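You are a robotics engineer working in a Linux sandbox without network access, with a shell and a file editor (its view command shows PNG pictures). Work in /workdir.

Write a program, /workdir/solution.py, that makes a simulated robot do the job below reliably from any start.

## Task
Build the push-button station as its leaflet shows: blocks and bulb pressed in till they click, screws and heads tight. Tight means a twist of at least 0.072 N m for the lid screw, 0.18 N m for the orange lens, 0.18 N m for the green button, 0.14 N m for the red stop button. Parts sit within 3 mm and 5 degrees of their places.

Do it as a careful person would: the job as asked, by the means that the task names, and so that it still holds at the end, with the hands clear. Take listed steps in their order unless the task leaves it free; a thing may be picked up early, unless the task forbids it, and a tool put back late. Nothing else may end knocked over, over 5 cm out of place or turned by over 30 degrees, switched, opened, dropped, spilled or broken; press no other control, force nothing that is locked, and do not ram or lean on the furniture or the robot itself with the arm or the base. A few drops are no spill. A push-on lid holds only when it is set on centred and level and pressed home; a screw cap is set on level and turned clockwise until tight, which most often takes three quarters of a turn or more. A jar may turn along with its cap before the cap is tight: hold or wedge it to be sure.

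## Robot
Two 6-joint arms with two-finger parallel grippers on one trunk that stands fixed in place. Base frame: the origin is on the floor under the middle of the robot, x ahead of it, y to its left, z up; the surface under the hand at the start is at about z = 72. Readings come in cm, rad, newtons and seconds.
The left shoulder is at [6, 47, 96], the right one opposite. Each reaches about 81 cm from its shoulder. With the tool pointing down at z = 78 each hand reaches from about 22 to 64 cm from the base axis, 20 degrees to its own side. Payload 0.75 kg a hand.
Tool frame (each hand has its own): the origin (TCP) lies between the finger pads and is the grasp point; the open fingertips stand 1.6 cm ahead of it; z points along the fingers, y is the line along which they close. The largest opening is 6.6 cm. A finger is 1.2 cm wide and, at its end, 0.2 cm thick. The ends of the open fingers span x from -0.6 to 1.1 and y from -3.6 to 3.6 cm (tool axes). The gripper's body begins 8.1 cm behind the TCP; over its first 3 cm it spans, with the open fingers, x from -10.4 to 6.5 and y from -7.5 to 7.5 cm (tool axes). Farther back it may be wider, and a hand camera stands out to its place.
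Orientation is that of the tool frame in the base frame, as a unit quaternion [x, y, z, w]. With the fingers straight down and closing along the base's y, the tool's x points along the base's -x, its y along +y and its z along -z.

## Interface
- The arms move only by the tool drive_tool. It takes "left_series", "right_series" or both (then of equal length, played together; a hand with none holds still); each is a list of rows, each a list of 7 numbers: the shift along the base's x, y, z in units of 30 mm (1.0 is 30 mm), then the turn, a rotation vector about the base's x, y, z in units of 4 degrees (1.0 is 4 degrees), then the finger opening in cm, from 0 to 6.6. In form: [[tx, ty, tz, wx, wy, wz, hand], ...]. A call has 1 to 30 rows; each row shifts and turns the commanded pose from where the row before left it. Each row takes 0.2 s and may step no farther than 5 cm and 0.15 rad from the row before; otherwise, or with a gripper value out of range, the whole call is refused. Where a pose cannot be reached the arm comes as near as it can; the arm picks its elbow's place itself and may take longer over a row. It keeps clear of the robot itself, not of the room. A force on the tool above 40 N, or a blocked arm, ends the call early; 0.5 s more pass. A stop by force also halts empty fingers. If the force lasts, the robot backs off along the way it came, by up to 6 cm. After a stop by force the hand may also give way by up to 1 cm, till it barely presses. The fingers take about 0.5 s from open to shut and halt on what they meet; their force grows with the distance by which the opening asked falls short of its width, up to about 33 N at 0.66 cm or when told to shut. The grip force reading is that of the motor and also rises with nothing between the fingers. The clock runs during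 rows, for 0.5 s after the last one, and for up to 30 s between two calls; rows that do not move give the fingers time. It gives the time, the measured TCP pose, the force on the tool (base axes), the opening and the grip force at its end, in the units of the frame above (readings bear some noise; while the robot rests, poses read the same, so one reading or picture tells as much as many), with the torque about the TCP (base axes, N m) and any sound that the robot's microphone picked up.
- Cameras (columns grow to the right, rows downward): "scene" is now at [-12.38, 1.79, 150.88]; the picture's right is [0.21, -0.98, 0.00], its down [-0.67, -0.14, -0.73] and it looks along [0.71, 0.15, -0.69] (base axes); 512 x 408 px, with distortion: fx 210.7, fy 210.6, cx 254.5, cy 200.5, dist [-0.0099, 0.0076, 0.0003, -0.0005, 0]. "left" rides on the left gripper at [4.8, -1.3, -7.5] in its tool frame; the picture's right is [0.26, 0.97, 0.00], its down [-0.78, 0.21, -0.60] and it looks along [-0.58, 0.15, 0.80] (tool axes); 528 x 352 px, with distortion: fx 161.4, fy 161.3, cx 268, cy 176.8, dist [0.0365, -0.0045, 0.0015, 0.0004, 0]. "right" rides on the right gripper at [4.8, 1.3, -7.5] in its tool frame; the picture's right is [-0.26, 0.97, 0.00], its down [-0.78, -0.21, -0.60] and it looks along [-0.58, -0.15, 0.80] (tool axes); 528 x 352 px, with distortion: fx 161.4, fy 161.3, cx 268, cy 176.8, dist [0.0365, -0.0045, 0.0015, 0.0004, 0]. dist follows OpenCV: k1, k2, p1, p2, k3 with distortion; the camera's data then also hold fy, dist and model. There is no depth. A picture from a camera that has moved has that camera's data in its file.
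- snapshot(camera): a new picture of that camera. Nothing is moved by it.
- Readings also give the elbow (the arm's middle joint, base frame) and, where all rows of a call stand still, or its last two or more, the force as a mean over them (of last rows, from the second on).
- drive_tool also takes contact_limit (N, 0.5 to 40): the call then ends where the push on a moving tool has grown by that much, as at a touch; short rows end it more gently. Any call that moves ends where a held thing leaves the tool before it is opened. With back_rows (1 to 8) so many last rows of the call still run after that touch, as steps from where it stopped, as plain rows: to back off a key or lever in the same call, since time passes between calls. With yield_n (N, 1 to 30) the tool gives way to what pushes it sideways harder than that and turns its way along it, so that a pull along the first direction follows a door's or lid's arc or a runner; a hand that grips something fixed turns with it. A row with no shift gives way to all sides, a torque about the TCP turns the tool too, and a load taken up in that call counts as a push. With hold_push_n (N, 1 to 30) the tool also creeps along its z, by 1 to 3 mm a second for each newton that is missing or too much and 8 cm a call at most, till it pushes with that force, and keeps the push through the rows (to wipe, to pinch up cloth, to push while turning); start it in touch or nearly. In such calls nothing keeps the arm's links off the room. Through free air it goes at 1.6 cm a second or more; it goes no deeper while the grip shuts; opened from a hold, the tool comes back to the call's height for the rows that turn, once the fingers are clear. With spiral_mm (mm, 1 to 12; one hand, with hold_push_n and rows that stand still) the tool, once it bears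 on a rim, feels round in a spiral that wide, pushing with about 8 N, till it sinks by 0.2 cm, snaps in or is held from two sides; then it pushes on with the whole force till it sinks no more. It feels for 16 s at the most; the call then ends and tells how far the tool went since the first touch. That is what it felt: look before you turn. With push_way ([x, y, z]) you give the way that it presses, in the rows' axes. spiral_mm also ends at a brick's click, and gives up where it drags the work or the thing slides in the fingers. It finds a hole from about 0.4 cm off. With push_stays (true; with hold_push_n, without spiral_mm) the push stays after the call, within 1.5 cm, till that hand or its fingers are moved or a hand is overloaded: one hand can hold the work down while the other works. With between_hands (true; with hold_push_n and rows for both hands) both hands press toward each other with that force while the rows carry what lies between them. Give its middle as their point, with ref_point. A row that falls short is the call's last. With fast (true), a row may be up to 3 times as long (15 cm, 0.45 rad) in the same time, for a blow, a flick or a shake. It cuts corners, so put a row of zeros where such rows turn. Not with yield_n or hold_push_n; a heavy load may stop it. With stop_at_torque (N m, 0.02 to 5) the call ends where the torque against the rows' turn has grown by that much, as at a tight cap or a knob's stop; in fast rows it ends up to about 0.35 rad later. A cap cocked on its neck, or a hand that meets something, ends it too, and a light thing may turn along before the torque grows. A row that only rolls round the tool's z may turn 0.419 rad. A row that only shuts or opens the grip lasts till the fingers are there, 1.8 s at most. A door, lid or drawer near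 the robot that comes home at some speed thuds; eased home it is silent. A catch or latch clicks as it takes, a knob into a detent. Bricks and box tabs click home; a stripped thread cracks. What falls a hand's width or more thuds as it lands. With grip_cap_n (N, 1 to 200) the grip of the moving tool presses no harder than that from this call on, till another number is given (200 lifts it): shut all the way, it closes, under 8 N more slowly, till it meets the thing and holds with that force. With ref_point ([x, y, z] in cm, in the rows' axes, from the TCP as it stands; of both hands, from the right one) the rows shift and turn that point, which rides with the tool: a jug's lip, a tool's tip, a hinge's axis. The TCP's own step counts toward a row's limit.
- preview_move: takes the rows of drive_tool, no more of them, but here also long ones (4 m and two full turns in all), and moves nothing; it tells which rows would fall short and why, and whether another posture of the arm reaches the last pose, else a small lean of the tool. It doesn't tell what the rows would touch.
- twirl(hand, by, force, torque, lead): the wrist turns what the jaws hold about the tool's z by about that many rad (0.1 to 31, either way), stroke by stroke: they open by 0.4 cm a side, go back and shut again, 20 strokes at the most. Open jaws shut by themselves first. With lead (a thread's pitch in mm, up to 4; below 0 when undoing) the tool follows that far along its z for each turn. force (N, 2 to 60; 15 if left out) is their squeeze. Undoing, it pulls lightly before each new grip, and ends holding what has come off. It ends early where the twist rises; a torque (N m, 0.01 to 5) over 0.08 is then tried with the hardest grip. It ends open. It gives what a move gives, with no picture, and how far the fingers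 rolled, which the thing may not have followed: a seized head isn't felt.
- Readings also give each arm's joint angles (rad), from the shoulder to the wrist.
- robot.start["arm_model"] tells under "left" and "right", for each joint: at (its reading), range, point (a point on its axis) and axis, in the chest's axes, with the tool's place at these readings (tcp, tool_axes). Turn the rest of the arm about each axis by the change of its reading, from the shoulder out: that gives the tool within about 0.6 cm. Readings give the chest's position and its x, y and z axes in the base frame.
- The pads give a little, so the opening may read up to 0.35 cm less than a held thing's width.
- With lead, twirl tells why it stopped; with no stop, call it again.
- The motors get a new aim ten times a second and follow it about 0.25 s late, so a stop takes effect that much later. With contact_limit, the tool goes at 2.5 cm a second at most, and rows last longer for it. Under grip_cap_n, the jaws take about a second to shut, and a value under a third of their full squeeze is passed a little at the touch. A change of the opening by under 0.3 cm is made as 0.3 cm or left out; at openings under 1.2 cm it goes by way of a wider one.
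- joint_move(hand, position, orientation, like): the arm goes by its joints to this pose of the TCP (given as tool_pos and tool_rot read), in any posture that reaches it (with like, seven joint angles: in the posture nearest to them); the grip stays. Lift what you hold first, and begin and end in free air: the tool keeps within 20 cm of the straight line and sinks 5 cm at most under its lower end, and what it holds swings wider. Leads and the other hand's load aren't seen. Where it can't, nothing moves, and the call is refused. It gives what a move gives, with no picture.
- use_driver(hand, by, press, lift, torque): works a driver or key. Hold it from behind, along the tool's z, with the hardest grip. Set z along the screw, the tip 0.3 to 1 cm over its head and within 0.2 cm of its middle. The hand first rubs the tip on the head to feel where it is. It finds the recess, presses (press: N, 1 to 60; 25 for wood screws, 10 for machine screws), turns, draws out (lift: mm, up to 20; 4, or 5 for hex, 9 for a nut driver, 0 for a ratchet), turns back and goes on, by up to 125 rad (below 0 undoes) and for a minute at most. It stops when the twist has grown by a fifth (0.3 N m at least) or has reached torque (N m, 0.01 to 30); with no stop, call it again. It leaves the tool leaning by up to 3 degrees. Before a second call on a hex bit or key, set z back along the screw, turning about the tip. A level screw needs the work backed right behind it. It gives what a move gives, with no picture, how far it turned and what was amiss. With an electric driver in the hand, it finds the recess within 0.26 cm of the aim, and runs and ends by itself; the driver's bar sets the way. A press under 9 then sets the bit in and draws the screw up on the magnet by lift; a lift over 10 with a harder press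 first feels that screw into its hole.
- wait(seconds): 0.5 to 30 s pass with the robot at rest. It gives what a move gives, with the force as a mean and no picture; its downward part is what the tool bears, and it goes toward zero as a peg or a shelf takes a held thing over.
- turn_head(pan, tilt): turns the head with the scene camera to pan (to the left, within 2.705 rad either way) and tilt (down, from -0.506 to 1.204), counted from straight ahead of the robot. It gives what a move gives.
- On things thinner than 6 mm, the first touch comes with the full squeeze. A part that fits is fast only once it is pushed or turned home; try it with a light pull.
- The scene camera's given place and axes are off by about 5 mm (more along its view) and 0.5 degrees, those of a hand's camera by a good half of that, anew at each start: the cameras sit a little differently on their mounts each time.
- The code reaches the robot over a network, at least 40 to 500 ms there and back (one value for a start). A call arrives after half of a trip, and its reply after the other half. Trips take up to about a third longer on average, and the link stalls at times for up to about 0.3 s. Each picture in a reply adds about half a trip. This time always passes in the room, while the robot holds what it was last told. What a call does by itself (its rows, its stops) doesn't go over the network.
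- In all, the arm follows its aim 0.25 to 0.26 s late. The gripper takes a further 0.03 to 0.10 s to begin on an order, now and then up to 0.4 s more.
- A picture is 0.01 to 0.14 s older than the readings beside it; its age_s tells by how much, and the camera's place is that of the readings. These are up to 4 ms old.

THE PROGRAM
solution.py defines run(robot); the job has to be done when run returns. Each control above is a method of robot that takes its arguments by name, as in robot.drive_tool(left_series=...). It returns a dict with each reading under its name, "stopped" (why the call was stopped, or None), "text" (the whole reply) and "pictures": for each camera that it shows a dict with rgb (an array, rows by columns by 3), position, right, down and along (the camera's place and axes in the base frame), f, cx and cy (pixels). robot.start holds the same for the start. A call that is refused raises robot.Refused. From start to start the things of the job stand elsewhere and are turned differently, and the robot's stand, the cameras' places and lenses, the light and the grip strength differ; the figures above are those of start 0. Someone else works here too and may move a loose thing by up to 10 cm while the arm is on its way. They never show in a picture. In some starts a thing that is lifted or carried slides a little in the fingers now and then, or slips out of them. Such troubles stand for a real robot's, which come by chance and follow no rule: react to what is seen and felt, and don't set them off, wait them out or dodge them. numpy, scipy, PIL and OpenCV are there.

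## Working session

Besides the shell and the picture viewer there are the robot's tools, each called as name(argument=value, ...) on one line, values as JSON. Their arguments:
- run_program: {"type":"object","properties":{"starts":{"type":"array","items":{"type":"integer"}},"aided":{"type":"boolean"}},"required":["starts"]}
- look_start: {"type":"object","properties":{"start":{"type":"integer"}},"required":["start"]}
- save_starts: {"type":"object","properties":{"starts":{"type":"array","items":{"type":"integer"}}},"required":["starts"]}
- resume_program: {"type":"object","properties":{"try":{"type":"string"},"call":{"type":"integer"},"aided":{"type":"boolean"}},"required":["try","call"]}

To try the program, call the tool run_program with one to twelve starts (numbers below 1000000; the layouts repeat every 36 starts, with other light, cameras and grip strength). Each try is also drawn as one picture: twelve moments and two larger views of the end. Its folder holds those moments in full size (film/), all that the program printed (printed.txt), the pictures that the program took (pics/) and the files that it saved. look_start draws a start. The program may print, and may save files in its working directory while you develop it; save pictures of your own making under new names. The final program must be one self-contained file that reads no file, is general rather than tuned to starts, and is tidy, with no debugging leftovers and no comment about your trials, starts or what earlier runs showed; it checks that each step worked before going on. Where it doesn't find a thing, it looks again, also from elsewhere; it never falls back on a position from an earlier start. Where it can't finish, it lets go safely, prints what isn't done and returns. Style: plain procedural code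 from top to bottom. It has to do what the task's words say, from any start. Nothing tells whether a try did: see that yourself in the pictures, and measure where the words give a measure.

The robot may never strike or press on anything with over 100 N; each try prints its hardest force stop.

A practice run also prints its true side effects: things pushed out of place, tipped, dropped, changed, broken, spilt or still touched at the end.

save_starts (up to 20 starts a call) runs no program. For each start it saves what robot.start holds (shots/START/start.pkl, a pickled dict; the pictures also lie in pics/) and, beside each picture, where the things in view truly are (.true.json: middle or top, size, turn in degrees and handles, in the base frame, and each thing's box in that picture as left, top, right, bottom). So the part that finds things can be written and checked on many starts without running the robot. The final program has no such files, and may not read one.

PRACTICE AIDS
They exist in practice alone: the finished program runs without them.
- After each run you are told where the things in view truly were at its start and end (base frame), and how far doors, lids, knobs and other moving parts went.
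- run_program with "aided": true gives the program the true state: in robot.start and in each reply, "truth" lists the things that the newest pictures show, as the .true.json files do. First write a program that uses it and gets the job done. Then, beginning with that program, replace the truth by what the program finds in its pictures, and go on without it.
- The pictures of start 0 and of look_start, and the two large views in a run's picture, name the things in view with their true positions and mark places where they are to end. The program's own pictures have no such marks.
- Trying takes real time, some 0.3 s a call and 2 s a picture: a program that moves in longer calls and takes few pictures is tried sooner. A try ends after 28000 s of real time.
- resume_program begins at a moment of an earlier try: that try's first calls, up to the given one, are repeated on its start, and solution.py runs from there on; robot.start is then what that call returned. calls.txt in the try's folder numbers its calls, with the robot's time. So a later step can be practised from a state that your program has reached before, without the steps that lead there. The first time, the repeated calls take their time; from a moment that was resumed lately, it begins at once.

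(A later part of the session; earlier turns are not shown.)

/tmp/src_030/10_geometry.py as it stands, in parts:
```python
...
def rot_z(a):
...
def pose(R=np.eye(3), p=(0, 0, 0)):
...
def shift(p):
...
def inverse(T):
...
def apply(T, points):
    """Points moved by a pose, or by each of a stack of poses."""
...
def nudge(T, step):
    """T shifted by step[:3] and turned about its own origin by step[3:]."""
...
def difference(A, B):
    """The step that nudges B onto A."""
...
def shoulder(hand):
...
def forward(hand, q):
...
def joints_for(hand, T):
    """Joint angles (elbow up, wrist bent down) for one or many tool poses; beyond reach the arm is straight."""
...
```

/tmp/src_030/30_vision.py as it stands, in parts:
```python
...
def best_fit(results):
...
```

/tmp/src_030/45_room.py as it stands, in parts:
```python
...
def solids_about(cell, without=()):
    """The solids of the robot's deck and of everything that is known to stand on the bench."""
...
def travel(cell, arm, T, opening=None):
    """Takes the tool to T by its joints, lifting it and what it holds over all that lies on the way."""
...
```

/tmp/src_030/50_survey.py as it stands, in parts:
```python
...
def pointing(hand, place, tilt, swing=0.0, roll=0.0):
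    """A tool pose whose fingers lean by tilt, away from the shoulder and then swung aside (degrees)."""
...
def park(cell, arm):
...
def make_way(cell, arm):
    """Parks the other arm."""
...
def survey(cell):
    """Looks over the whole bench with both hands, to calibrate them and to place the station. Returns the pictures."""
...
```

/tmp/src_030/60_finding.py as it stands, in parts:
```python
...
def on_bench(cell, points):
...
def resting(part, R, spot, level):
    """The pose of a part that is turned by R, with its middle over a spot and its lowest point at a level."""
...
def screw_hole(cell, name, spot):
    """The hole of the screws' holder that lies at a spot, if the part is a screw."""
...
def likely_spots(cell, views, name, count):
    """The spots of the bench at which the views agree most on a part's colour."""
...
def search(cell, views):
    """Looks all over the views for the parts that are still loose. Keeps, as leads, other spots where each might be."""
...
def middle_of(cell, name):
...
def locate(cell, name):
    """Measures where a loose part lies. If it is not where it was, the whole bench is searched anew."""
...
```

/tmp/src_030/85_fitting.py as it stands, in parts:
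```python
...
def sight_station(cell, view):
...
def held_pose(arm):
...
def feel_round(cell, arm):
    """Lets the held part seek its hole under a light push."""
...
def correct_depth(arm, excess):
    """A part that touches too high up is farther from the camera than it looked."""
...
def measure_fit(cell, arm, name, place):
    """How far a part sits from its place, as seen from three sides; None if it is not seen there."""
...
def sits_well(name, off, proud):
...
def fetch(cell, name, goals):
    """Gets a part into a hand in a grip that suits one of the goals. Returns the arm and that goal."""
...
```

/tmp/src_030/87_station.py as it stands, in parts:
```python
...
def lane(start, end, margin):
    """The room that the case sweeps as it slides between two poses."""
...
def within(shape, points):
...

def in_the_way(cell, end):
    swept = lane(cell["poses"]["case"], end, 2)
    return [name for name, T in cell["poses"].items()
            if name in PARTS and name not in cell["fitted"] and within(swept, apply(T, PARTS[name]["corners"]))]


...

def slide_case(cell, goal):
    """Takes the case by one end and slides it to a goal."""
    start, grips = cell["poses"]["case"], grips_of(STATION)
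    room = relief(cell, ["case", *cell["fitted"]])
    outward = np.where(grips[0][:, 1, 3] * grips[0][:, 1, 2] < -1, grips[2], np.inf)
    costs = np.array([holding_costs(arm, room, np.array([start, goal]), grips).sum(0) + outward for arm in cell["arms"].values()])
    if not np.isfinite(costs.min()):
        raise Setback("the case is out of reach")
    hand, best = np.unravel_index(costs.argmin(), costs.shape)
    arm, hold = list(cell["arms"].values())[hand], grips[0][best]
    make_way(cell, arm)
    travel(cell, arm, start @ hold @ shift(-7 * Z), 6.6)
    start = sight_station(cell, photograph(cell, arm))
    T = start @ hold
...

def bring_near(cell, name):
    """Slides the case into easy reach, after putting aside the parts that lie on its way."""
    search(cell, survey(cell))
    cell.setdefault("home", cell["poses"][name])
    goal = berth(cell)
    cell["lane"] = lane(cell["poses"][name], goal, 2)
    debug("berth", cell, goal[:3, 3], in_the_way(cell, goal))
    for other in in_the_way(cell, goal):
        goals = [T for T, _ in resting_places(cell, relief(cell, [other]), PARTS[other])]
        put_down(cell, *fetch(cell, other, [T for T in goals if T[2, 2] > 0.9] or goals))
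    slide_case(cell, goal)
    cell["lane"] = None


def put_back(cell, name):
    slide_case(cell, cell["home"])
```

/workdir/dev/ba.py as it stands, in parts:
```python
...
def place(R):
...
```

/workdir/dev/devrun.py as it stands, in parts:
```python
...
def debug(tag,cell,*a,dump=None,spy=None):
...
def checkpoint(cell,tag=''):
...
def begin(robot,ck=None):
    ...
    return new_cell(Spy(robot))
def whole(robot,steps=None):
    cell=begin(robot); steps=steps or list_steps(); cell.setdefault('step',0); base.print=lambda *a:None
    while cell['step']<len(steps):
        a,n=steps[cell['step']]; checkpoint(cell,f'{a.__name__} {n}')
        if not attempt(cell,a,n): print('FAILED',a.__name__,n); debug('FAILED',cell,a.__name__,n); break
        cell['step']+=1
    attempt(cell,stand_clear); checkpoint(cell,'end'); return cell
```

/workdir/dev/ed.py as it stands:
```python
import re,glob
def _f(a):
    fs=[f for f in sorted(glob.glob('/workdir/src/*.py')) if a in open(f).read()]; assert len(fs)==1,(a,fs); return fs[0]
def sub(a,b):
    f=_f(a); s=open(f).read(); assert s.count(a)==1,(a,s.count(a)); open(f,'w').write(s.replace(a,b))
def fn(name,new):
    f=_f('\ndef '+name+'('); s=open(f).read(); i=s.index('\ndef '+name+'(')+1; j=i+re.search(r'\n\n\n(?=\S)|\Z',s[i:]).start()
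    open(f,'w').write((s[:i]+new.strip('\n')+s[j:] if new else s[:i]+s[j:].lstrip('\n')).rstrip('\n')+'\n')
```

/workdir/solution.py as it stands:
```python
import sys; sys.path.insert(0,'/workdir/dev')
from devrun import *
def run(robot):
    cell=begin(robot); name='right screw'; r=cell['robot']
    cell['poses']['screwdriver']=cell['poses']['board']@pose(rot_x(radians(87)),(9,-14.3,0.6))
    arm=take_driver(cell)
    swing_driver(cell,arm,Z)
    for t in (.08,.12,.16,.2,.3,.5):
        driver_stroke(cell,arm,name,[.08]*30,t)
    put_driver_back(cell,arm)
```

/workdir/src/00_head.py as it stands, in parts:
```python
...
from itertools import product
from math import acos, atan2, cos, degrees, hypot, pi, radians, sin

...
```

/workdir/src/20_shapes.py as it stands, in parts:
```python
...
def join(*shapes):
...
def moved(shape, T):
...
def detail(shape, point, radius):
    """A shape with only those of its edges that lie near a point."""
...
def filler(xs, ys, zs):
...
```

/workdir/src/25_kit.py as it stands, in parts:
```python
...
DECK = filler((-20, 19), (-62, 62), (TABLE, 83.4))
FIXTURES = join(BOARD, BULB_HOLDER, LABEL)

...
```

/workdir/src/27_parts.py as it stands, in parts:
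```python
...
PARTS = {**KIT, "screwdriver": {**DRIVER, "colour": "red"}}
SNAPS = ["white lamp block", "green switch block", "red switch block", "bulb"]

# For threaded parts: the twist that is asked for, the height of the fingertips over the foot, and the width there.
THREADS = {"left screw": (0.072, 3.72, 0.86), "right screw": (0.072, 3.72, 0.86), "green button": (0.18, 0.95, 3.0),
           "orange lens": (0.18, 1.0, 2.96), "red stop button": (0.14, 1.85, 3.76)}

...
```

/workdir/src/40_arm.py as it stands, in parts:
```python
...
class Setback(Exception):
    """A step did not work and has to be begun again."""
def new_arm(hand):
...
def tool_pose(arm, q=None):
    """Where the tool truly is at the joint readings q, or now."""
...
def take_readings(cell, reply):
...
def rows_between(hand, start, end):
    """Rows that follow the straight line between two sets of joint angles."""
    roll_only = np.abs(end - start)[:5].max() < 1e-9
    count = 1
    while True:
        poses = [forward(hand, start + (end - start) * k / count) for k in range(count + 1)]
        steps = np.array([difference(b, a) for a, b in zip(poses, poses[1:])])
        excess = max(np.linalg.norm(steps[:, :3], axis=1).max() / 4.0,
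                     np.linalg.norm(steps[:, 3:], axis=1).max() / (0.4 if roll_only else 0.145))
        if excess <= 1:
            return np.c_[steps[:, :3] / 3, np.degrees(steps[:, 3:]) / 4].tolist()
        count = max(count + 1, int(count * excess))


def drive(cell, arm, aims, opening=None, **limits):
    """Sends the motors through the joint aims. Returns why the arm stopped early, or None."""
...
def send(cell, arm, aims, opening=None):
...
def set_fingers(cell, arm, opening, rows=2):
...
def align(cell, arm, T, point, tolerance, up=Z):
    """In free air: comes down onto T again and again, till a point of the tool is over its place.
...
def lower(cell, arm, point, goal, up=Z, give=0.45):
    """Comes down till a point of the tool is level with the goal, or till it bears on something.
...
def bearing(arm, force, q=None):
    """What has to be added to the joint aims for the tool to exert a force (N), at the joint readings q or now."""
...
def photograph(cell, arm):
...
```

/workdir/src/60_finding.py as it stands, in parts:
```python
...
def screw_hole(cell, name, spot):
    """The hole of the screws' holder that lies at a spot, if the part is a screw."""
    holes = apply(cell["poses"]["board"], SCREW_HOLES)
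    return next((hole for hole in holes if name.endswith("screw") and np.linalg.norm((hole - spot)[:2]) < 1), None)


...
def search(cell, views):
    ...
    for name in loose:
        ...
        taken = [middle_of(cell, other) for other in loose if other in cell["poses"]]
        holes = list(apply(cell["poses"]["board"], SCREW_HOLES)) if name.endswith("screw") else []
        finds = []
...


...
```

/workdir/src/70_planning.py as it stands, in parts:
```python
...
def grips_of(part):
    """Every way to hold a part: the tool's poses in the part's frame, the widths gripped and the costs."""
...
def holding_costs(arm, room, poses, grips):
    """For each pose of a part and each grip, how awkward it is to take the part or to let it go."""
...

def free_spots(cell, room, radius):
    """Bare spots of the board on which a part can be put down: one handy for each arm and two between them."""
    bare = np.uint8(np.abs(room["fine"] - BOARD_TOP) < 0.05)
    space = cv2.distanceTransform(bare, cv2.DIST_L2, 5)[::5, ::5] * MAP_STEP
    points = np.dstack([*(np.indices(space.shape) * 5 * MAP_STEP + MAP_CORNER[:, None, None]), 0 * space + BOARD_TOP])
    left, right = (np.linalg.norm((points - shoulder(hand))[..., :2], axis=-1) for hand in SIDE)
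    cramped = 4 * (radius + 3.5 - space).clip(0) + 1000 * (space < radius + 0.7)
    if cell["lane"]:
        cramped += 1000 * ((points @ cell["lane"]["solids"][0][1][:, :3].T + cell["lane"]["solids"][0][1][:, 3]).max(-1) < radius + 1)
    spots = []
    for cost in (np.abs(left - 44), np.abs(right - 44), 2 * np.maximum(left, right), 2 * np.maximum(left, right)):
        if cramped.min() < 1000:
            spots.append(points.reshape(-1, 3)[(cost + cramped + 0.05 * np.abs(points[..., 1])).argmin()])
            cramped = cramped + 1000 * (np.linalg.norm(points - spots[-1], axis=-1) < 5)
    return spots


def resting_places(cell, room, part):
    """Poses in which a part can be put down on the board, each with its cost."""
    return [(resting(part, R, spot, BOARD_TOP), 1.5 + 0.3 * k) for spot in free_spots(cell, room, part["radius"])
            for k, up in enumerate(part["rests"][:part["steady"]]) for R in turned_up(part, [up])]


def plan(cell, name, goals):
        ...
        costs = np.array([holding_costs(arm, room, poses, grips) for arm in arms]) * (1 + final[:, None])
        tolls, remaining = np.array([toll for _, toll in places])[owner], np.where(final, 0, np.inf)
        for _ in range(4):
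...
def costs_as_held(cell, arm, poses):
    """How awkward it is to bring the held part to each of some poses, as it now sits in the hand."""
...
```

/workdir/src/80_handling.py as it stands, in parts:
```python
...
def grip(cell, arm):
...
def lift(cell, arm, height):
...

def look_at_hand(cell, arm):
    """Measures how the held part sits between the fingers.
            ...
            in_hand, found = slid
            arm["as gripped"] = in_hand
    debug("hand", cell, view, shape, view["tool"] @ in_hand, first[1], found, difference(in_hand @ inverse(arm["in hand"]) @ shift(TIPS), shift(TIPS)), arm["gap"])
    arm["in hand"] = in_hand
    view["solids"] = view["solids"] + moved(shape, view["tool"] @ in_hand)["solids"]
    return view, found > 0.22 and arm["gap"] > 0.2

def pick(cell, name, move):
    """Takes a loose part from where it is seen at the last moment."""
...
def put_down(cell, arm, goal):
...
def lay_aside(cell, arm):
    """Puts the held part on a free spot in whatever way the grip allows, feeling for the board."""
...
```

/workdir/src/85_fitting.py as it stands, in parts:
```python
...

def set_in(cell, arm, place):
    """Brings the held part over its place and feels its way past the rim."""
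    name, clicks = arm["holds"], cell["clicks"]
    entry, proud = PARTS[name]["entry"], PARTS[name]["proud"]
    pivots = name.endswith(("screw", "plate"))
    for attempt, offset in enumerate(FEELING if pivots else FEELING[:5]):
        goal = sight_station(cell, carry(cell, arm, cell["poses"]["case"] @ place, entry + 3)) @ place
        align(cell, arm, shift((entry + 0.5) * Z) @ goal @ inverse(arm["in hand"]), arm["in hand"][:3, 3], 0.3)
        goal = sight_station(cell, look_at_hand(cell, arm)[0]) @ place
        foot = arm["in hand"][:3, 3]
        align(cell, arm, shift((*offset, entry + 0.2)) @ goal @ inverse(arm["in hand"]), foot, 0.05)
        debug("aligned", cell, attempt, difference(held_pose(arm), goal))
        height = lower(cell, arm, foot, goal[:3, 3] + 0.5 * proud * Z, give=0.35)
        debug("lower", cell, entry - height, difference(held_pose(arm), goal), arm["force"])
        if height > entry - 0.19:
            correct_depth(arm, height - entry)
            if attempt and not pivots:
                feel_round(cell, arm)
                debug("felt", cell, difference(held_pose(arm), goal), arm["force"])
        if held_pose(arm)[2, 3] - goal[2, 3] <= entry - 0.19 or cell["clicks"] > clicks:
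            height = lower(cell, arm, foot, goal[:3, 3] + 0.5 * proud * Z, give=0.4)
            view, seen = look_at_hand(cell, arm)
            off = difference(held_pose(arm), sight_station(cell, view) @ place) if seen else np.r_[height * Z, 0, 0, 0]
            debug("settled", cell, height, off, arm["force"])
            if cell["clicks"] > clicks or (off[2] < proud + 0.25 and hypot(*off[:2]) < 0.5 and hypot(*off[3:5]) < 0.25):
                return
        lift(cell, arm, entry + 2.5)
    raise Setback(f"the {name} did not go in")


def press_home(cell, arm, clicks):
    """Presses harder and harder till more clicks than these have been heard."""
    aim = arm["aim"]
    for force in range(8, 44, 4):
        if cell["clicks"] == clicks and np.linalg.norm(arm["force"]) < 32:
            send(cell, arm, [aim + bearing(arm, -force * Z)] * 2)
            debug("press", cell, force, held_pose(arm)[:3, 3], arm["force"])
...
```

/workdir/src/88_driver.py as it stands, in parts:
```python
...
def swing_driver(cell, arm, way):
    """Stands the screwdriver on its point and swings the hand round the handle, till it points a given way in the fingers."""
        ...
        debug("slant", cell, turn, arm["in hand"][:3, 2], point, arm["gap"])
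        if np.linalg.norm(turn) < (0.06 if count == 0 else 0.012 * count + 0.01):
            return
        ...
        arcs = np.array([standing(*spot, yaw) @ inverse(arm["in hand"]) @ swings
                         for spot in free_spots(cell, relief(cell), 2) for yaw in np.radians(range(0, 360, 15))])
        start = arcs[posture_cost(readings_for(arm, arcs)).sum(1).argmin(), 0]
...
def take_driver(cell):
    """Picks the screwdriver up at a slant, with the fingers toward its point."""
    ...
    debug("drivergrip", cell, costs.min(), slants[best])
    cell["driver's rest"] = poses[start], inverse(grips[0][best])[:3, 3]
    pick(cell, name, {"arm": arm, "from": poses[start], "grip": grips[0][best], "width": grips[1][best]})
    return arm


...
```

```bash
cd /workdir; cp -r src /tmp/src_033; cd dev; cat > /tmp/e1.py <<'EOF'
from ed import *
# ---- room: painting solids, spots on the mat, reserved zones
fn('relief', '''
def raised(heights, solids):
    """A relief with some more solids on it."""
    added = np.full(MAP_SIZE, TABLE, np.float32)
    for corners, _ in sorted(solids, key=lambda solid: solid[0][:, 2].max()):
        outline = cv2.convexHull(((corners[:, 1::-1] - MAP_CORNER[::-1]) / MAP_STEP * 16).astype(np.int32))
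        cv2.fillConvexPoly(added, outline, corners[:, 2].max(), shift=4)
    return np.maximum(heights, added)


def relief(cell, without=()):
    """The relief as it is ("fine") and with a margin ("wide")."""
    fine = raised(TABLE, solids_about(cell, without))
    return {"fine": fine, "wide": cv2.dilate(fine, cv2.getStructuringElement(cv2.MORPH_ELLIPSE, (17, 17)))}
''')
fn('widened','')
fn('free_spots', '''
def free_spots(cell, room, radius):
    """Bare spots of the bench on which a part can be put down: one handy for each arm and two between them."""
    heights = raised(room["fine"], moved(join(DRIVER_BAY, *cell["lanes"]), cell["poses"]["board"])["solids"])
    points = np.dstack([*(np.indices(MAP_SIZE) * MAP_STEP + MAP_CORNER[:, None, None]), heights])
    levels = [np.uint8((np.abs(heights - level) < 0.05) & on_bench(cell, points)) for level in (BOARD_TOP, TABLE)]
    space = sum(cv2.distanceTransform(bare, cv2.DIST_L2, 5) for bare in levels) * MAP_STEP - 1.5 * levels[1]
    space, points = space[::5, ::5], points[::5, ::5]
    left, right = (np.linalg.norm((points - shoulder(hand))[..., :2], axis=-1) for hand in SIDE)
    cramped = 4 * (radius + 3.5 - space).clip(0) + 1000 * (space < radius + 0.7)
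    spots = []
    for cost in (np.abs(left - 44), np.abs(right - 44), 2 * np.maximum(left, right), 2 * np.maximum(left, right)):
        if cramped.min() < 1000:
            spots.append(points.reshape(-1, 3)[(cost + cramped + 0.05 * np.abs(points[..., 1])).argmin()])
            cramped = cramped + 1000 * (np.linalg.norm(points - spots[-1], axis=-1) < 5)
    return spots
''')
sub('''"""Poses in which a part can be put down on the board, each with its cost."""
    return [(resting(part, R, spot, BOARD_TOP),''','''"""Poses in which a part can be put down, each with its cost."""
    return [(resting(part, R, spot, spot[2]),''')
sub('''FIXTURES = join(''','''DRIVER_BAY = filler((4, 30), (-55, -12), (0, 1))
FIXTURES = join(''')

# ---- handling
sub('''def look_at_hand(cell, arm):''','''def fit_screw_point(view, in_hand):
    """Fits the point of a held screw, which pivots easily about its head. Steel is bluer than the lid and than its hole."""
    red, _, blue = view["rgb"].astype(np.float32).transpose(2, 0, 1)
    view = {**view, "tone": cv2.GaussianBlur(np.dstack([(blue - 0.5 * red).clip(0) + 10] * 3), (0, 0), 0.5)}
    tool, head, fits = view["tool"], shift(3.8 * Z), []
    for angle in np.linspace(-0.3, 0.3, 11):
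        start = nudge(in_hand @ head, np.r_[0, 0, 0, 0, angle, 0])

        def prior(T):
            return difference(inverse(tool) @ T @ head, start) / (0.01, 0.01, 0.01, 0.03, 0.06, 0.01)

        T, found, _ = fit([view], detail(SCREW, 0, 1.2), tool @ start @ inverse(head), prior, (3, 2, 2))
        fits.append((inverse(tool) @ T, found))
    return best_fit(fits)


def look_at_hand(cell, arm):''')
sub('''            arm["as gripped"] = in_hand
    debug("hand"''','''            arm["as gripped"] = in_hand
    if arm["holds"] in SCREWS:
        pointed = fit_screw_point(view, in_hand)
        in_hand, found = pointed if pointed[1] > 0.55 else (in_hand, found)
    debug("hand"''')
fn('carry','''
def choose_turn(cell, arm, goal):
    """Of the turns in which the held part looks the same, goes by the handiest for a goal. Returns whether any will do."""
    count = PARTS[arm["holds"]]["turns"]
    turns = [pose(rot_z(2 * pi * k / count)) for k in range(count)]
    costs = costs_as_held(cell, arm, [goal @ turn for turn in turns]) + 0.3 * (np.arange(count) > 0)
    for key in ("in hand", "as gripped"):
        arm[key] = arm[key] @ inverse(turns[costs.argmin()])
    return np.isfinite(costs.min())


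def carry(cell, arm, goal, height):
    """Brings the held part to a height above a goal, also if it slides on the way. Returns the picture from there."""
    for _ in range(4):
        if not choose_turn(cell, arm, shift(Z) @ goal):
            break
        before = arm["in hand"]
        travel(cell, arm, shift(height * Z) @ goal @ inverse(before))
        view, held = look_at_hand(cell, arm)
        if held and np.linalg.norm(difference(arm["in hand"], before) * (1, 1, 1, 3, 3, 3)) < 0.5:
            return view
    raise Setback(f"the {arm['holds']} has slid in the fingers")
''')
sub('''SNAPS = [''','''SCREWS = ["right screw", "left screw"]
SNAPS = [''')
sub('''# For threaded parts: the twist that is asked for, the height of the fingertips over the foot, and the width there.
THREADS = {"left screw": (0.072, 3.72, 0.86), "right screw": (0.072, 3.72, 0.86), "green button": (0.18, 0.95, 3.0),
           "orange lens": (0.18, 1.0, 2.96), "red stop button": (0.14, 1.85, 3.76)}''','''# For the heads: the twist that is asked for, the height of the fingertips over the foot, and the width there.
HEADS = {"green button": (0.18, 0.95, 3.0), "orange lens": (0.18, 1.0, 2.96), "red stop button": (0.14, 1.85, 3.76)}
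SCREW_TWIST = 0.072''')
sub('''if name.endswith("screw") and np.linalg''','''if name in SCREWS and np.linalg''')
sub('''SCREW_HOLES)) if name.endswith("screw") else''','''SCREW_HOLES)) if name in SCREWS else''')
sub('''        tolls, remaining = np''','''        costs += 6 * (name in SCREWS) * np.outer(final, np.arccos(-grips[0][:, 2, 2].clip(-1, 1)) ** 2)
        tolls, remaining = np''')

fn('set_in','''
def set_in(cell, arm, place):
    """Brings the held part over its place and feels its way past the rim."""
    name, clicks = arm["holds"], cell["clicks"]
    entry, proud = PARTS[name]["entry"], PARTS[name]["proud"]
    pivots = name.endswith(("screw", "plate"))
    for attempt, offset in enumerate(FEELING if pivots else FEELING[:5]):
        goal = sight_station(cell, carry(cell, arm, cell["poses"]["case"] @ place, entry + 3)) @ place
        align(cell, arm, shift((entry + 0.5) * Z) @ goal @ inverse(arm["in hand"]), arm["in hand"][:3, 3], 0.3)
        goal = sight_station(cell, look_at_hand(cell, arm)[0]) @ place
        foot = arm["in hand"][:3, 3]
        align(cell, arm, shift((*offset, entry + 0.2)) @ goal @ inverse(arm["in hand"]), foot, 0.05)
        debug("aligned", cell, name, attempt, difference(held_pose(arm), goal))
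        lower(cell, arm, foot, goal[:3, 3] + max(0.5 * proud, entry - 0.4) * Z, give=0.3)
        sunk = entry - difference(held_pose(arm), goal)[2]
        debug("lower", cell, sunk, difference(held_pose(arm), goal), arm["force"])
        if sunk < 0.19:
            correct_depth(arm, -sunk)
            if attempt and not pivots:
                feel_round(cell, arm)
                sunk = entry - difference(held_pose(arm), goal)[2]
                debug("felt", cell, difference(held_pose(arm), goal), arm["force"])
        if sunk >= 0.19 or cell["clicks"] > clicks:
            lower(cell, arm, foot, goal[:3, 3] + 0.5 * proud * Z, give=0.4)
            off = difference(held_pose(arm), goal)
            if cell["clicks"] > clicks or off[2] < entry - 2:
                debug("settled", cell, name, attempt, off, arm["force"])
                return
            view, seen = look_at_hand(cell, arm)
            off = difference(held_pose(arm), sight_station(cell, view) @ place) if seen else off * np.eye(6)[2]
            debug("settled", cell, name, attempt, off, arm["force"])
            if off[2] < proud + 0.25 and hypot(*off[:2]) < 0.5 and hypot(*off[3:5]) < 0.25:
                return
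        lift(cell, arm, entry + 2.5)
    raise Setback(f"the {name} did not go in")
''')
EOF
python /tmp/e1.py
cat > ../src/86_tightening.py <<'EOF'
# ---------------------------------------------------------------- tightening the heads

def upright_tool(arm, case, name, height, roll, point):
    """The pose of an upright tool, rolled by an angle, that has one of its points at a height over a part's place."""
    spot = apply(case, PARTS[name]["place"] + height * Z)
    return pointing(arm["hand"], spot, 0) @ pose(rot_z(roll)) @ shift(-point)


def turn_wrist(cell, arm, steps, torque, point=np.zeros(3)):
    """Turns the tool clockwise about one of its points. Returns after how many rad the twist rose to a torque, if at all."""
    command, start = forward(arm["hand"], arm["aim"]), arm["q"][5]
    aims = [joints_for(arm["hand"], command @ pose(rot_z(angle), point) @ shift(-point)) for angle in np.cumsum(steps)]
    stop = drive(cell, arm, aims, stop_at_torque=torque)
    return abs(arm["q"][5] - start) if stop and "torque" in stop else np.inf


def twist_head(cell, arm, name, steps, offset, torque):
    """Grips a head from above, its axis offset from the wrist's along the pads, and turns it. Returns as turn_wrist."""
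    _, height, width = HEADS[name]
    hold = name, height + FINGER_TIP, -sum(steps) / 2, offset * X
    travel(cell, arm, shift(3 * Z) @ upright_tool(arm, cell["poses"]["case"], *hold), width + 1.2)
    T = upright_tool(arm, sight_station(cell, photograph(cell, arm)), *hold)
    align(cell, arm, shift(0.4 * Z) @ T, TIPS, 0.07)
    lower(cell, arm, TIPS, apply(T, TIPS), give=0.3)
    grip(cell, arm)
    debug("gripped", cell, apply(inverse(T) @ tool_pose(arm), TIPS) - TIPS, arm["force"], arm["gap"])
    turned = turn_wrist(cell, arm, steps, torque) if abs(arm["gap"] - width) < 0.3 else np.inf
    debug("turned", cell, name, torque, turned, arm["moment"][2], arm["force"], arm["gap"], spy=arm)
    set_fingers(cell, arm, width + 1.2, 3)
    lift(cell, arm, 3.2)
    return turned


def tighten(cell, name):
    """Runs a head down and then twists it well past what is asked, till a new grip meets that twist at once."""
    arm, needed = cell["arms"]["right"], HEADS[name][0]
    make_way(cell, arm)
    for _ in range(12):
        if twist_head(cell, arm, name, [0.2] * 28, 0.1, 0.8 * needed) < np.inf:
            if any(twist_head(cell, arm, name, [0.1] * 16, 0.25, 1.25 * needed) < 0.8 for _ in range(2)):
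                break
    else:
        raise Setback(f"the {name} did not get tight")
    if not sits_well(name, measure_fit(cell, arm, name, cell["fitted"][name]), 0.1):
        raise Setback(f"the {name} is not screwed right down")
EOF
cat > /tmp/e2.py <<'EOF'
from ed import *
fn('driver_stroke','''
def twist_screw(cell, arm, name, steps, torque, offset):
    """Sets the screwdriver on a screw, presses and turns it. Returns as turn_wrist."""
    swing_driver(cell, arm, Z)
    hold = name, SCREW_LENGTH, -sum(steps) / 2
    travel(cell, arm, shift(4 * Z) @ upright_tool(arm, cell["poses"]["case"], *hold, arm["in hand"][:3, 3]))
    view, held = look_at_hand(cell, arm)
    if not held:
        raise Setback("the screwdriver has slipped")
    point = arm["in hand"][:3, 3]
    T = shift((*offset, 0)) @ upright_tool(arm, sight_station(cell, view), *hold, point)
    align(cell, arm, shift(1.1 * Z) @ T, point, 0.06)
    height = lower(cell, arm, point, apply(T, point) - 0.5 * Z, give=0.3) - 0.5
    debug("seton", cell, apply(tool_pose(arm), point) - apply(T, point), arm["force"], point)
    send(cell, arm, [arm["aim"] + bearing(arm, -force * Z) for force in (3, 6, 8)])
    debug("pressed", cell, apply(tool_pose(arm), point) - apply(T, point), arm["force"])
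    turned = turn_wrist(cell, arm, steps, torque, point)
    debug("turned", cell, name, torque, turned, arm["moment"][2], arm["force"], apply(tool_pose(arm), point) - apply(T, point), spy=arm)
    lift(cell, arm, 4)
    return turned


def drive_screw(cell, arm, name):
    """Runs a screw down and then twists it well past what is asked, till a new stroke meets that twist at once."""
    for offset in [FEELING[0]] * 6 + FEELING:
        if twist_screw(cell, arm, name, [0.14] * 40, 1.4 * SCREW_TWIST, 2 * offset) < np.inf:
            if twist_screw(cell, arm, name, [0.08] * 30, 1.8 * SCREW_TWIST, 2 * offset) < np.inf:
                return
    raise Setback(f"the {name} did not get tight")
''')
fn('put_driver_back','''
def lay_driver_down(cell, arm):
    rest, way = cell["driver's rest"]
    swing_driver(cell, arm, way)
    put_down(cell, arm, rest)


def drive_screws(cell):
    arm = take_driver(cell)
    for name in SCREWS:
        drive_screw(cell, arm, name)
    lay_driver_down(cell, arm)
    for name in SCREWS:
        if not sits_well(name, measure_fit(cell, arm, name, cell["fitted"][name]), 0.05):
            raise Setback(f"the {name} is not screwed right down")


def put_driver_back(cell):
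    """Sees to it that the screwdriver lies as it lay."""
    name, rest = "screwdriver", cell["driver's rest"][0]
    for _ in range(3):
        locate(cell, name)
        if np.linalg.norm(middle_of(cell, name) - apply(rest, DRIVER["middle"])) < 3 and cell["poses"][name][:3, 2] @ rest[:3, 2] > 0.95:
            return
        put_down(cell, *fetch(cell, name, [rest]))
    raise Setback("the screwdriver did not stay in its place")
''')
sub('''    cell["driver's rest"] = poses[start], inverse(grips[0][best])[:3, 3]
    pick(cell, name, {"arm": arm, "from": poses[start], "grip": grips[0][best], "width": grips[1][best]})
''','''    pick(cell, name, {"arm": arm, "from": poses[start], "grip": grips[0][best], "width": grips[1][best]})
    cell.setdefault("driver's rest", (poses[start], inverse(grips[0][best])[:3, 3]))
''')
sub("if np.linalg.norm(turn) < (0.06 if count == 0 else 0.012 * count + 0.01):","if np.linalg.norm(turn) < (0.06 if count == 0 else 0.008 * count + 0.015):")

# ---- station
fn('in_the_way','''
def in_the_way(cell):
    swept = moved(join(*cell["lanes"]), cell["poses"]["board"])
    return [name for name, T in cell["poses"].items() if name in KIT and name not in cell["fitted"]
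            and screw_hole(cell, name, T[:3, 3]) is None and within(swept, apply(T, PARTS[name]["corners"]))]
''')
fn('berth','''
def plan_route(cell):
    """The case's poses on the board on its way round the screws' holder, to where the right hand can stand upright over it."""
    board = cell["poses"]["board"]
    stops = [shift((-8.3, y, 0)) for y in range(-1, -25, -1)]
    near = [T for T in stops if np.linalg.norm((apply(board @ T, SCREW_SPAN * Y) - shoulder("right"))[:2]) < 53]
    return {"home": inverse(board) @ cell["poses"]["case"], "corner": stops[0], "berth": (near or stops[-1:])[0]}


def clear_route(cell):
    """Puts aside the parts that lie on the case's way."""
    search(cell, survey(cell))
    route = cell["route"] = plan_route(cell)
    cell["lanes"] = [lane(route["corner"], route[end], 2) for end in ("home", "berth")]
    debug("berth", cell, route["berth"][:3, 3], in_the_way(cell))
    for name in in_the_way(cell):
        goals = [T for T, _ in resting_places(cell, relief(cell, [name]), PARTS[name])]
        put_down(cell, *fetch(cell, name, [T for T in goals if T[2, 2] > 0.9] or goals))
    cell["lanes"] = []
''')
fn('bring_near','')
fn('put_back','')
sub('''def slide_case(cell, goal):
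    """Takes the case by one end and slides it to a goal."""
    start, grips = cell["poses"]["case"], grips_of(STATION)
''','''def slide_case(cell, stop):
    """Takes the case by one end and slides it to a stop of its route."""
    start, goal, grips = cell["poses"]["case"], cell["poses"]["board"] @ cell["route"][stop], grips_of(STATION)
    way = difference(goal, start)
    if hypot(*way[:2]) < 1 and abs(way[5]) < radians(6):
        return
    path = np.array([nudge(start, share * way) for share in np.linspace(0, 1, 5)])
''')
sub("holding_costs(arm, room, np.array([start, goal]), grips).sum(0) + outward","holding_costs(arm, room, path, grips).mean(0) + outward")
EOF
python /tmp/e2.py
cat > ../src/90_run.py <<'EOF'
# ---------------------------------------------------------------- the job

def list_steps():
    """The steps of the job in the leaflet's order, each as its wording, its action and the action's arguments."""
    steps = []
    for name in KIT:
        steps.append((f"fit the {name}", install, name))
        if name == "lid":
            steps += [("clear the case's way", clear_route), ("pull the case near", slide_case, "corner"),
                      ("slide the case to the right", slide_case, "berth")]
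        if name == SCREWS[-1]:
            steps += [("tighten the screws", drive_screws), ("put the screwdriver back", put_driver_back)]
        if name in HEADS:
            steps.append((f"tighten the {name}", tighten, name))
    return steps + [("slide the case to the middle", slide_case, "corner"), ("push the case back", slide_case, "home")]


def free_hands(cell):
    """Lays aside what the hands hold and lifts them clear."""
    for arm in cell["arms"].values():
        if arm["holds"] and arm["gap"] > 0.2:
            lift(cell, arm, 4)
            look_at_hand(cell, arm)
            if arm["holds"] == "screwdriver" and "driver's rest" in cell:
                lay_driver_down(cell, arm)
            else:
                lay_aside(cell, arm)
        elif tool_pose(arm)[2, 3] < BOARD_TOP + 15:
            set_fingers(cell, arm, max(arm["opening"], arm["gap"] + 1), 3)
            lift(cell, arm, 6)
        arm["holds"] = None


def attempt(cell, action, *arguments, tries=6):
    """Does something, beginning it anew after a setback. Returns whether it worked."""
    for count in range(tries):
        try:
            if count:
                free_hands(cell)
            if count > 1 or cell["lost"]:
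                search(cell, survey(cell))
                cell["lost"] = False
            action(cell, *arguments)
            return True
        except (Setback, cell["robot"].Refused) as trouble:
            print(f"Setback: {trouble}")
            debug("SETBACK", cell, trouble)
    return False


def stand_clear(cell):
    free_hands(cell)
    for arm in cell["arms"].values():
        park(cell, arm)


def new_cell(robot):
    cell = {"robot": robot, "arms": {hand: new_arm(hand) for hand in SIDE}, "poses": {}, "fitted": {}, "done": [],
            "leads": {}, "clicks": 0, "lanes": [], "lost": True}
    take_readings(cell, robot.start)
    return cell


def run(robot):
    cell, steps = new_cell(robot), list_steps()
    while steps and attempt(cell, *steps[0][1:]):
        steps.pop(0)
    if len(steps) > 2 and "route" in cell and attempt(cell, free_hands):
        if all(attempt(cell, *step[1:]) for step in steps[-2:]):
            del steps[-2:]
    attempt(cell, stand_clear)
    for step in steps:
        print(f"Not done: {step[0]}")
EOF
python - <<'EOF'
import re
s=open('/workdir/dev/devrun.py').read()
s=s[:s.index('def whole(')]+'''def whole(robot,steps=None,upto=None):
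    cell=begin(robot); steps=steps or list_steps(); cell.setdefault('step',0); base.print=lambda *a:None
    while cell['step']<len(steps[:upto]):
        w,*a=steps[cell['step']]; checkpoint(cell,w)
        if not attempt(cell,*a): print('FAILED',w); debug('FAILED',cell,w); break
        cell['step']+=1
    attempt(cell,stand_clear); checkpoint(cell,'end'); return cell
'''
open('/workdir/dev/devrun.py','w').write(s)
EOF
cat > /workdir/dev/build.py <<'EOF'
import glob,re,ast,sys
parts=[]
for f in sorted(glob.glob('/workdir/src/*.py')):
    parts.append(''.join(l for l in open(f) if not re.match(r'\s*(debug|checkpoint)\(',l)).strip('\n'))
s='\n\n\n'.join(parts)+'\n'
tree=ast.parse(s)
out=sys.argv[1] if len(sys.argv)>1 else '/workdir/solution.py'
open(out,'w').write(s)
names=[n.name for n in tree.body if isinstance(n,(ast.FunctionDef,ast.ClassDef))]+[x.id for n in tree.body if isinstance(n,ast.Assign) for t in n.targets for x in ast.walk(t) if isinstance(x,ast.Name)]+[a.name for n in tree.body if isinstance(n,ast.ImportFrom) for a in n.names]
loads={x.id for x in ast.walk(tree) if isinstance(x,ast.Name) and isinstance(x.ctx,ast.Load)}
print('unused globals',[n for n in names if n not in loads and n!='run'])
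import builtins
for fn in tree.body:
    if isinstance(fn,ast.FunctionDef):
        st={x.id for x in ast.walk(fn) if isinstance(x,ast.Name) and isinstance(x.ctx,ast.Store)}|{a.arg for x in ast.walk(fn) if isinstance(x,ast.arguments) for a in x.args+x.kwonlyargs+[y for y in (x.vararg,x.kwarg) if y]}|{x.name for x in ast.walk(fn) if isinstance(x,(ast.FunctionDef,ast.ExceptHandler)) and x is not fn and x.name}
        ld={x.id for x in ast.walk(fn) if isinstance(x,ast.Name) and isinstance(x.ctx,ast.Load)}
        if st-ld-{'_'}: print(fn.name,'unused',st-ld-{'_'})
        und=ld-st-set(names)-set(dir(builtins))-{'np','cv2'}
        if und: print(fn.name,'UNDEFINED',und)
        if (st&set(names)): print(fn.name,'shadows',st&set(names))
print(len(s.split('\n')),'lines; longest',max(map(len,s.split('\n'))))
EOF
python /workdir/dev/build.py /tmp/sol_test.py; tail -30 ../src/87_station.py
```

```text
unused globals ['detail', 'bring_near', 'put_back', 'take_driver', 'driver_stroke', 'THREADS', 'degrees']
backdrop shadows {'alike'}
telling shadows {'alike'}
likely_spots shadows {'plan'}
posture_cost shadows {'within'}
plan shadows {'grip'}
look_at_hand unused {'first'}
set_in shadows {'attempt'}
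twist_head UNDEFINED {'HEADS'}
tighten UNDEFINED {'HEADS'}
berth UNDEFINED {'upright_cost'}
put_back unused {'name'}
list_steps UNDEFINED {'SCREWS', 'drive_screws', 'clear_route', 'HEADS'}
free_hands UNDEFINED {'lay_driver_down'}
1978 lines; longest 136
        command = nudge(command, gain * step)
    send(cell, arm, [arm["q"] + slack - bearing(arm, 5 * Z)] * 2)
    T = tool_pose(arm)
    move_station(cell, T @ inverse(hold))
    set_fingers(cell, arm, 6.6, 3)
    shift_command(cell, arm, [-k * T[:3, 2] for k in range(1, 8)])
    view, board = photograph(cell, arm), cell["poses"]["board"]
    cell["poses"]["board"] = fit([view], BOARD, board, lying_near(board, 0.5, 1), (6, 3, 2), solids_about(cell, ["board"]))[0]
    off = difference(sight_station(cell, view), goal)
    debug("slid", cell, off, difference(cell["poses"]["board"], board))
    if hypot(*off[:2]) > 1.5 or abs(off[5]) > radians(10):
        raise Setback("the case did not slide to its place")


def bring_near(cell, name):
    """Slides the case into easy reach, after putting aside the parts that lie on its way."""
    search(cell, survey(cell))
    cell.setdefault("home", cell["poses"][name])
    goal = berth(cell)
    cell["lane"] = lane(cell["poses"][name], goal, 2)
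    debug("berth", cell, goal[:3, 3], in_the_way(cell, goal))
    for other in in_the_way(cell, goal):
        goals = [T for T, _ in resting_places(cell, relief(cell, [other]), PARTS[other])]
        put_down(cell, *fetch(cell, other, [T for T in goals if T[2, 2] > 0.9] or goals))
    slide_case(cell, goal)
    cell["lane"] = None


def put_back(cell, name):
    slide_case(cell, cell["home"])Traceback (most recent call last):
  File "/tmp/e1.py", line 1, in <module>
    from ed import *
ModuleNotFoundError: No module named 'ed'
Traceback (most recent call last):
  File "/tmp/e2.py", line 1, in <module>
    from ed import *
ModuleNotFoundError: No module named 'ed'
```

```bash
cd /workdir/dev; python - < /tmp/e1.py && python - < /tmp/e2.py; python - <<'EOF'
from ed import *
sub("cos, degrees, hypot","cos, hypot")
sub("    height = lower(cell, arm, point, apply(T, point) - 0.5 * Z, give=0.3) - 0.5\n","    lower(cell, arm, point, apply(T, point) - 0.5 * Z, give=0.3)\n")
sub("np.abs(end - start)[:5].max() < 1e-9","np.abs(end - start)[:5].max() < 1e-6")
sub('''        holes = list(apply(cell["poses"]["board"], SCREW_HOLES)) if name in SCREWS else []
        finds = []
        for spot in holes + likely_spots(cell, views, name, 7):''','''        usual = [apply(cell["poses"]["board"], spot) for spot in USUAL_SPOTS.get(name, [])]
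        finds = []
        for spot in usual + likely_spots(cell, views, name, 7):''')
sub('''SNAPS = [''','''USUAL_SPOTS = {"right screw": SCREW_HOLES, "left screw": SCREW_HOLES, "screwdriver": [(9, -24.5, 1.2)]}
SNAPS = [''')
EOF
python build.py /tmp/sol_test.py
cat > /workdir/solution.py <<'EOF'
import sys; sys.path.insert(0,'/workdir/dev')
from devrun import *
def run(robot): whole(robot)
EOF
```

```text
unused globals []
backdrop shadows {'alike'}
telling shadows {'alike'}
likely_spots shadows {'plan'}
posture_cost shadows {'within'}
plan shadows {'grip'}
look_at_hand unused {'first'}
set_in shadows {'attempt'}
2039 lines; longest 137
```

run_program(starts=[0,12,34,9], aided=true)

```text
start 0: the program ran to its end; ended at 1006 s after 481 calls; force stops 0; side effects: none; picture: runs/034_start0/film.png
truly, at the start (base frame, cm): station lid middle [38.8, 0.0, 74.8], turned -90.0 degrees; white legend plate middle [56.5, 42.4, 72.4], turned -24.0 degrees; black legend plate middle [36.6, 15.8, 73.3], turned 177.0 degrees; red legend plate middle [47.6, 30.5, 73.3], turned -90.0 degrees; white lamp block middle [35.3, 26.2, 73.8], turned 158.0 degrees; green switch block middle [61.7, 2.7, 73.8], turned -10.0 degrees; red switch block middle [65.0, 23.9, 72.9], turned 177.0 degrees; pilot bulb middle [39.7, 10.9, 73.5], turned -71.0 degrees; lid screw middle [47.3, -16.8, 74.9], turned -90.0 degrees; lid screw middle [47.3, -21.2, 74.9], turned -90.0 degrees; orange lens middle [32.5, -30.6, 74.2], turned 160.0 degrees; green button middle [30.2, -12.9, 73.8], turned -150.0 degrees; red stop button middle [32.1, -21.5, 74.3], turned -164.0 degrees; button kit board middle [46.3, 0.0, 73.6], turned -90.0 degrees; station case middle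 [50.3, 0.0, 74.8], turned -90.0 degrees
truly, at the end (base frame, cm): station lid middle [38.8, 0.0, 74.8], turned -90.0 degrees; white legend plate middle [56.5, 42.4, 72.4], turned -24.0 degrees; black legend plate middle [36.6, 15.8, 73.3], turned 177.0 degrees; red legend plate middle [47.6, 30.5, 73.3], turned -90.0 degrees; white lamp block middle [50.3, 4.6, 75.7], turned 90.0 degrees; green switch block middle [61.7, 2.7, 73.8], turned -10.0 degrees; red switch block middle [65.0, 23.9, 72.9], turned 177.0 degrees; lid screw middle [47.3, -16.8, 74.9], turned -90.0 degrees; lid screw middle [47.3, -21.2, 74.9], turned -90.0 degrees; orange lens middle [32.5, -30.6, 74.2], turned 159.0 degrees; green button middle [30.2, -12.9, 73.8], turned -150.0 degrees; red stop button middle [32.1, -21.5, 74.3], turned -164.0 degrees; red screwdriver middle [55.3, -24.5, 74.4], turned 90.0 degrees
FAILED fit the green switch block

start 12: the program ran to its end; ended at 3129 s after 1603 calls; force stops 0; side effects: pb driver is still touched; picture: runs/034_start12/film.png
truly, at the start (base frame, cm): station lid middle [43.8, -5.0, 74.8], turned -90.0 degrees; white legend plate middle [60.6, 25.0, 73.3], turned -90.0 degrees; black legend plate middle [39.8, 21.6, 73.3], turned -86.0 degrees; red legend plate middle [60.6, 36.4, 72.4], turned -11.0 degrees; white lamp block middle [44.5, 8.2, 73.8], turned 46.0 degrees; green switch block middle [70.2, 22.1, 73.3], turned 20.0 degrees; red switch block middle [67.0, 26.2, 73.8], turned -6.0 degrees; pilot bulb middle [38.2, 12.9, 73.5], turned -26.0 degrees; lid screw middle [52.3, -21.8, 74.9], turned -90.0 degrees; orange lens middle [37.6, -36.1, 74.2], turned 63.0 degrees; green button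 middle [36.4, -23.6, 73.8], turned -60.0 degrees; red stop button middle [35.0, -15.8, 74.3], turned -27.0 degrees; button kit board middle [51.3, -5.0, 73.6], turned -90.0 degrees; station case middle [55.3, -5.0, 74.8], turned -90.0 degrees; red screwdriver middle [60.3, -29.5, 74.4], turned 90.0 degrees
truly, at the end (base frame, cm): station lid middle [42.3, -16.5, 78.4], turned -89.0 degrees; white legend plate middle [60.4, 24.5, 73.3], turned -90.0 degrees; black legend plate middle [39.7, 21.0, 73.3], turned -86.0 degrees; red legend plate middle [60.6, 36.4, 72.4], turned -11.0 degrees; orange lens middle [37.6, -36.7, 74.2], turned 63.0 degrees; green button middle [48.1, -48.7, 72.9], turned -102.0 degrees; red stop button middle [49.0, -37.3, 74.3], turned -56.0 degrees; red screwdriver middle [38.6, 4.2, 90.9], turned -173.0 degrees; button kit board middle [51.2, -5.6, 73.6], turned -90.0 degrees; station case middle [42.3, -16.6, 74.8], turned -89.0 degrees
FAILED tighten the screws

start 34: the program ran to its end; ended at 3701 s after 1823 calls; force stops 0; side effects: none; picture: runs/034_start34/film.png
truly, at the start (base frame, cm): station lid middle [34.2, 14.6, 74.8], turned 73.0 degrees; white legend plate middle [55.6, 40.0, 73.3], turned -90.0 degrees; black legend plate middle [33.0, 29.4, 73.3], turned -128.0 degrees; red legend plate middle [58.1, 49.8, 72.4], turned 68.0 degrees; white lamp block middle [48.3, 27.5, 74.5], turned -90.0 degrees; green switch block middle [64.7, 38.0, 73.3], turned 19.0 degrees; red switch block middle [63.7, 13.3, 73.5], turned 0.0 degrees; pilot bulb middle [43.4, 24.4, 73.5], turned -180.0 degrees; lid screw middle [47.3, -6.8, 74.9], turned -90.0 degrees; lid screw middle [47.3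, -11.2, 74.9], turned -90.0 degrees; orange lens middle [38.5, -3.8, 74.2], turned -173.0 degrees; green button middle [32.0, -6.9, 73.8], turned -90.0 degrees; red stop button middle [31.0, -23.2, 74.3], turned 154.0 degrees; red screwdriver middle [55.3, -14.5, 74.4], turned 90.0 degrees; station case middle [50.3, 10.0, 74.8], turned -90.0 degrees; button kit board middle [46.3, 10.0, 73.6], turned -90.0 degrees
truly, at the end (base frame, cm): station lid middle [50.3, 10.0, 78.3], turned -88.0 degrees; white legend plate middle [49.5, 14.6, 79.7], turned -87.0 degrees; black legend plate middle [49.6, 10.0, 79.7], turned -90.0 degrees; red legend plate middle [49.7, 5.4, 79.7], turned -89.0 degrees; lid screw middle [50.0, 17.9, 77.7], turned 18.0 degrees; orange lens middle [50.1, 14.6, 80.8], turned -114.0 degrees; green button middle [50.3, 10.0, 80.4], turned -54.0 degrees; red stop button middle [50.4, 5.4, 81.0], turned 165.0 degrees; red screwdriver middle [55.4, -15.4, 74.4], turned 92.0 degrees

start 9: the program ran to its end; ended at 5163 s after 2663 calls; force stops 0; side effects: pb screw1 on the floor; pb lid is still touched; picture: runs/034_start9/film.png
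truly, at the start (base frame, cm): station lid middle [33.4, 1.3, 74.8], turned -85.0 degrees; white legend plate middle [45.5, 43.1, 73.1], turned -166.0 degrees; black legend plate middle [27.8, 28.2, 73.3], turned -12.0 degrees; red legend plate middle [42.6, 35.5, 73.3], turned -90.0 degrees; white lamp block middle [34.1, 15.8, 73.8], turned -73.0 degrees; green switch block middle [59.8, 34.4, 73.3], turned 0.0 degrees; red switch block middle [56.5, 14.6, 73.8], turned 4.0 degrees; pilot bulb middle [26.5, 1.7, 73.5], turned 20.0 degrees; lid screw middle [42.3, -11.8, 74.9], turned -90.0 degrees; lid screw middle [42.3, -16.2, 74.9], turned -90.0 degrees; orange lens middle [25.9, -9.7, 74.2], turned 83.0 degrees; green button middle [26.4, -19.1, 73.8], turned -26.0 degrees; red stop button middle [33.8, -12.0, 74.3], turned -90.0 degrees; station case middle [45.3, 5.0, 74.8], turned -90.0 degrees; button kit board middle [41.3, 5.0, 73.6], turned -90.0 degrees; red screwdriver middle [50.3, -19.5, 74.4], turned 90.0 degrees
truly, at the end (base frame, cm): station lid middle [20.8, -7.1, 75.0], turned -99.0 degrees; white legend plate middle [45.4, 43.2, 73.1], turned -168.0 degrees; black legend plate middle [27.6, 28.0, 73.3], turned -11.0 degrees; red legend plate middle [42.4, 35.3, 73.3], turned -90.0 degrees; white lamp block middle [32.4, -5.5, 75.7], turned 87.0 degrees; green switch block middle [32.3, -10.1, 75.9], turned 88.0 degrees; red switch block middle [32.1, -14.7, 75.9], turned 87.0 degrees; orange lens middle [38.3, -38.9, 73.3], turned 98.0 degrees; green button middle [34.7, -28.3, 73.8], turned -8.0 degrees; red stop button middle [40.7, -28.1, 74.3], turned -103.0 degrees; red screwdriver middle [50.2, -19.6, 74.4], turned 95.0 degrees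; station case middle [32.3, -10.1, 74.8], turned -92.0 degrees
FAILED tighten the screws
```

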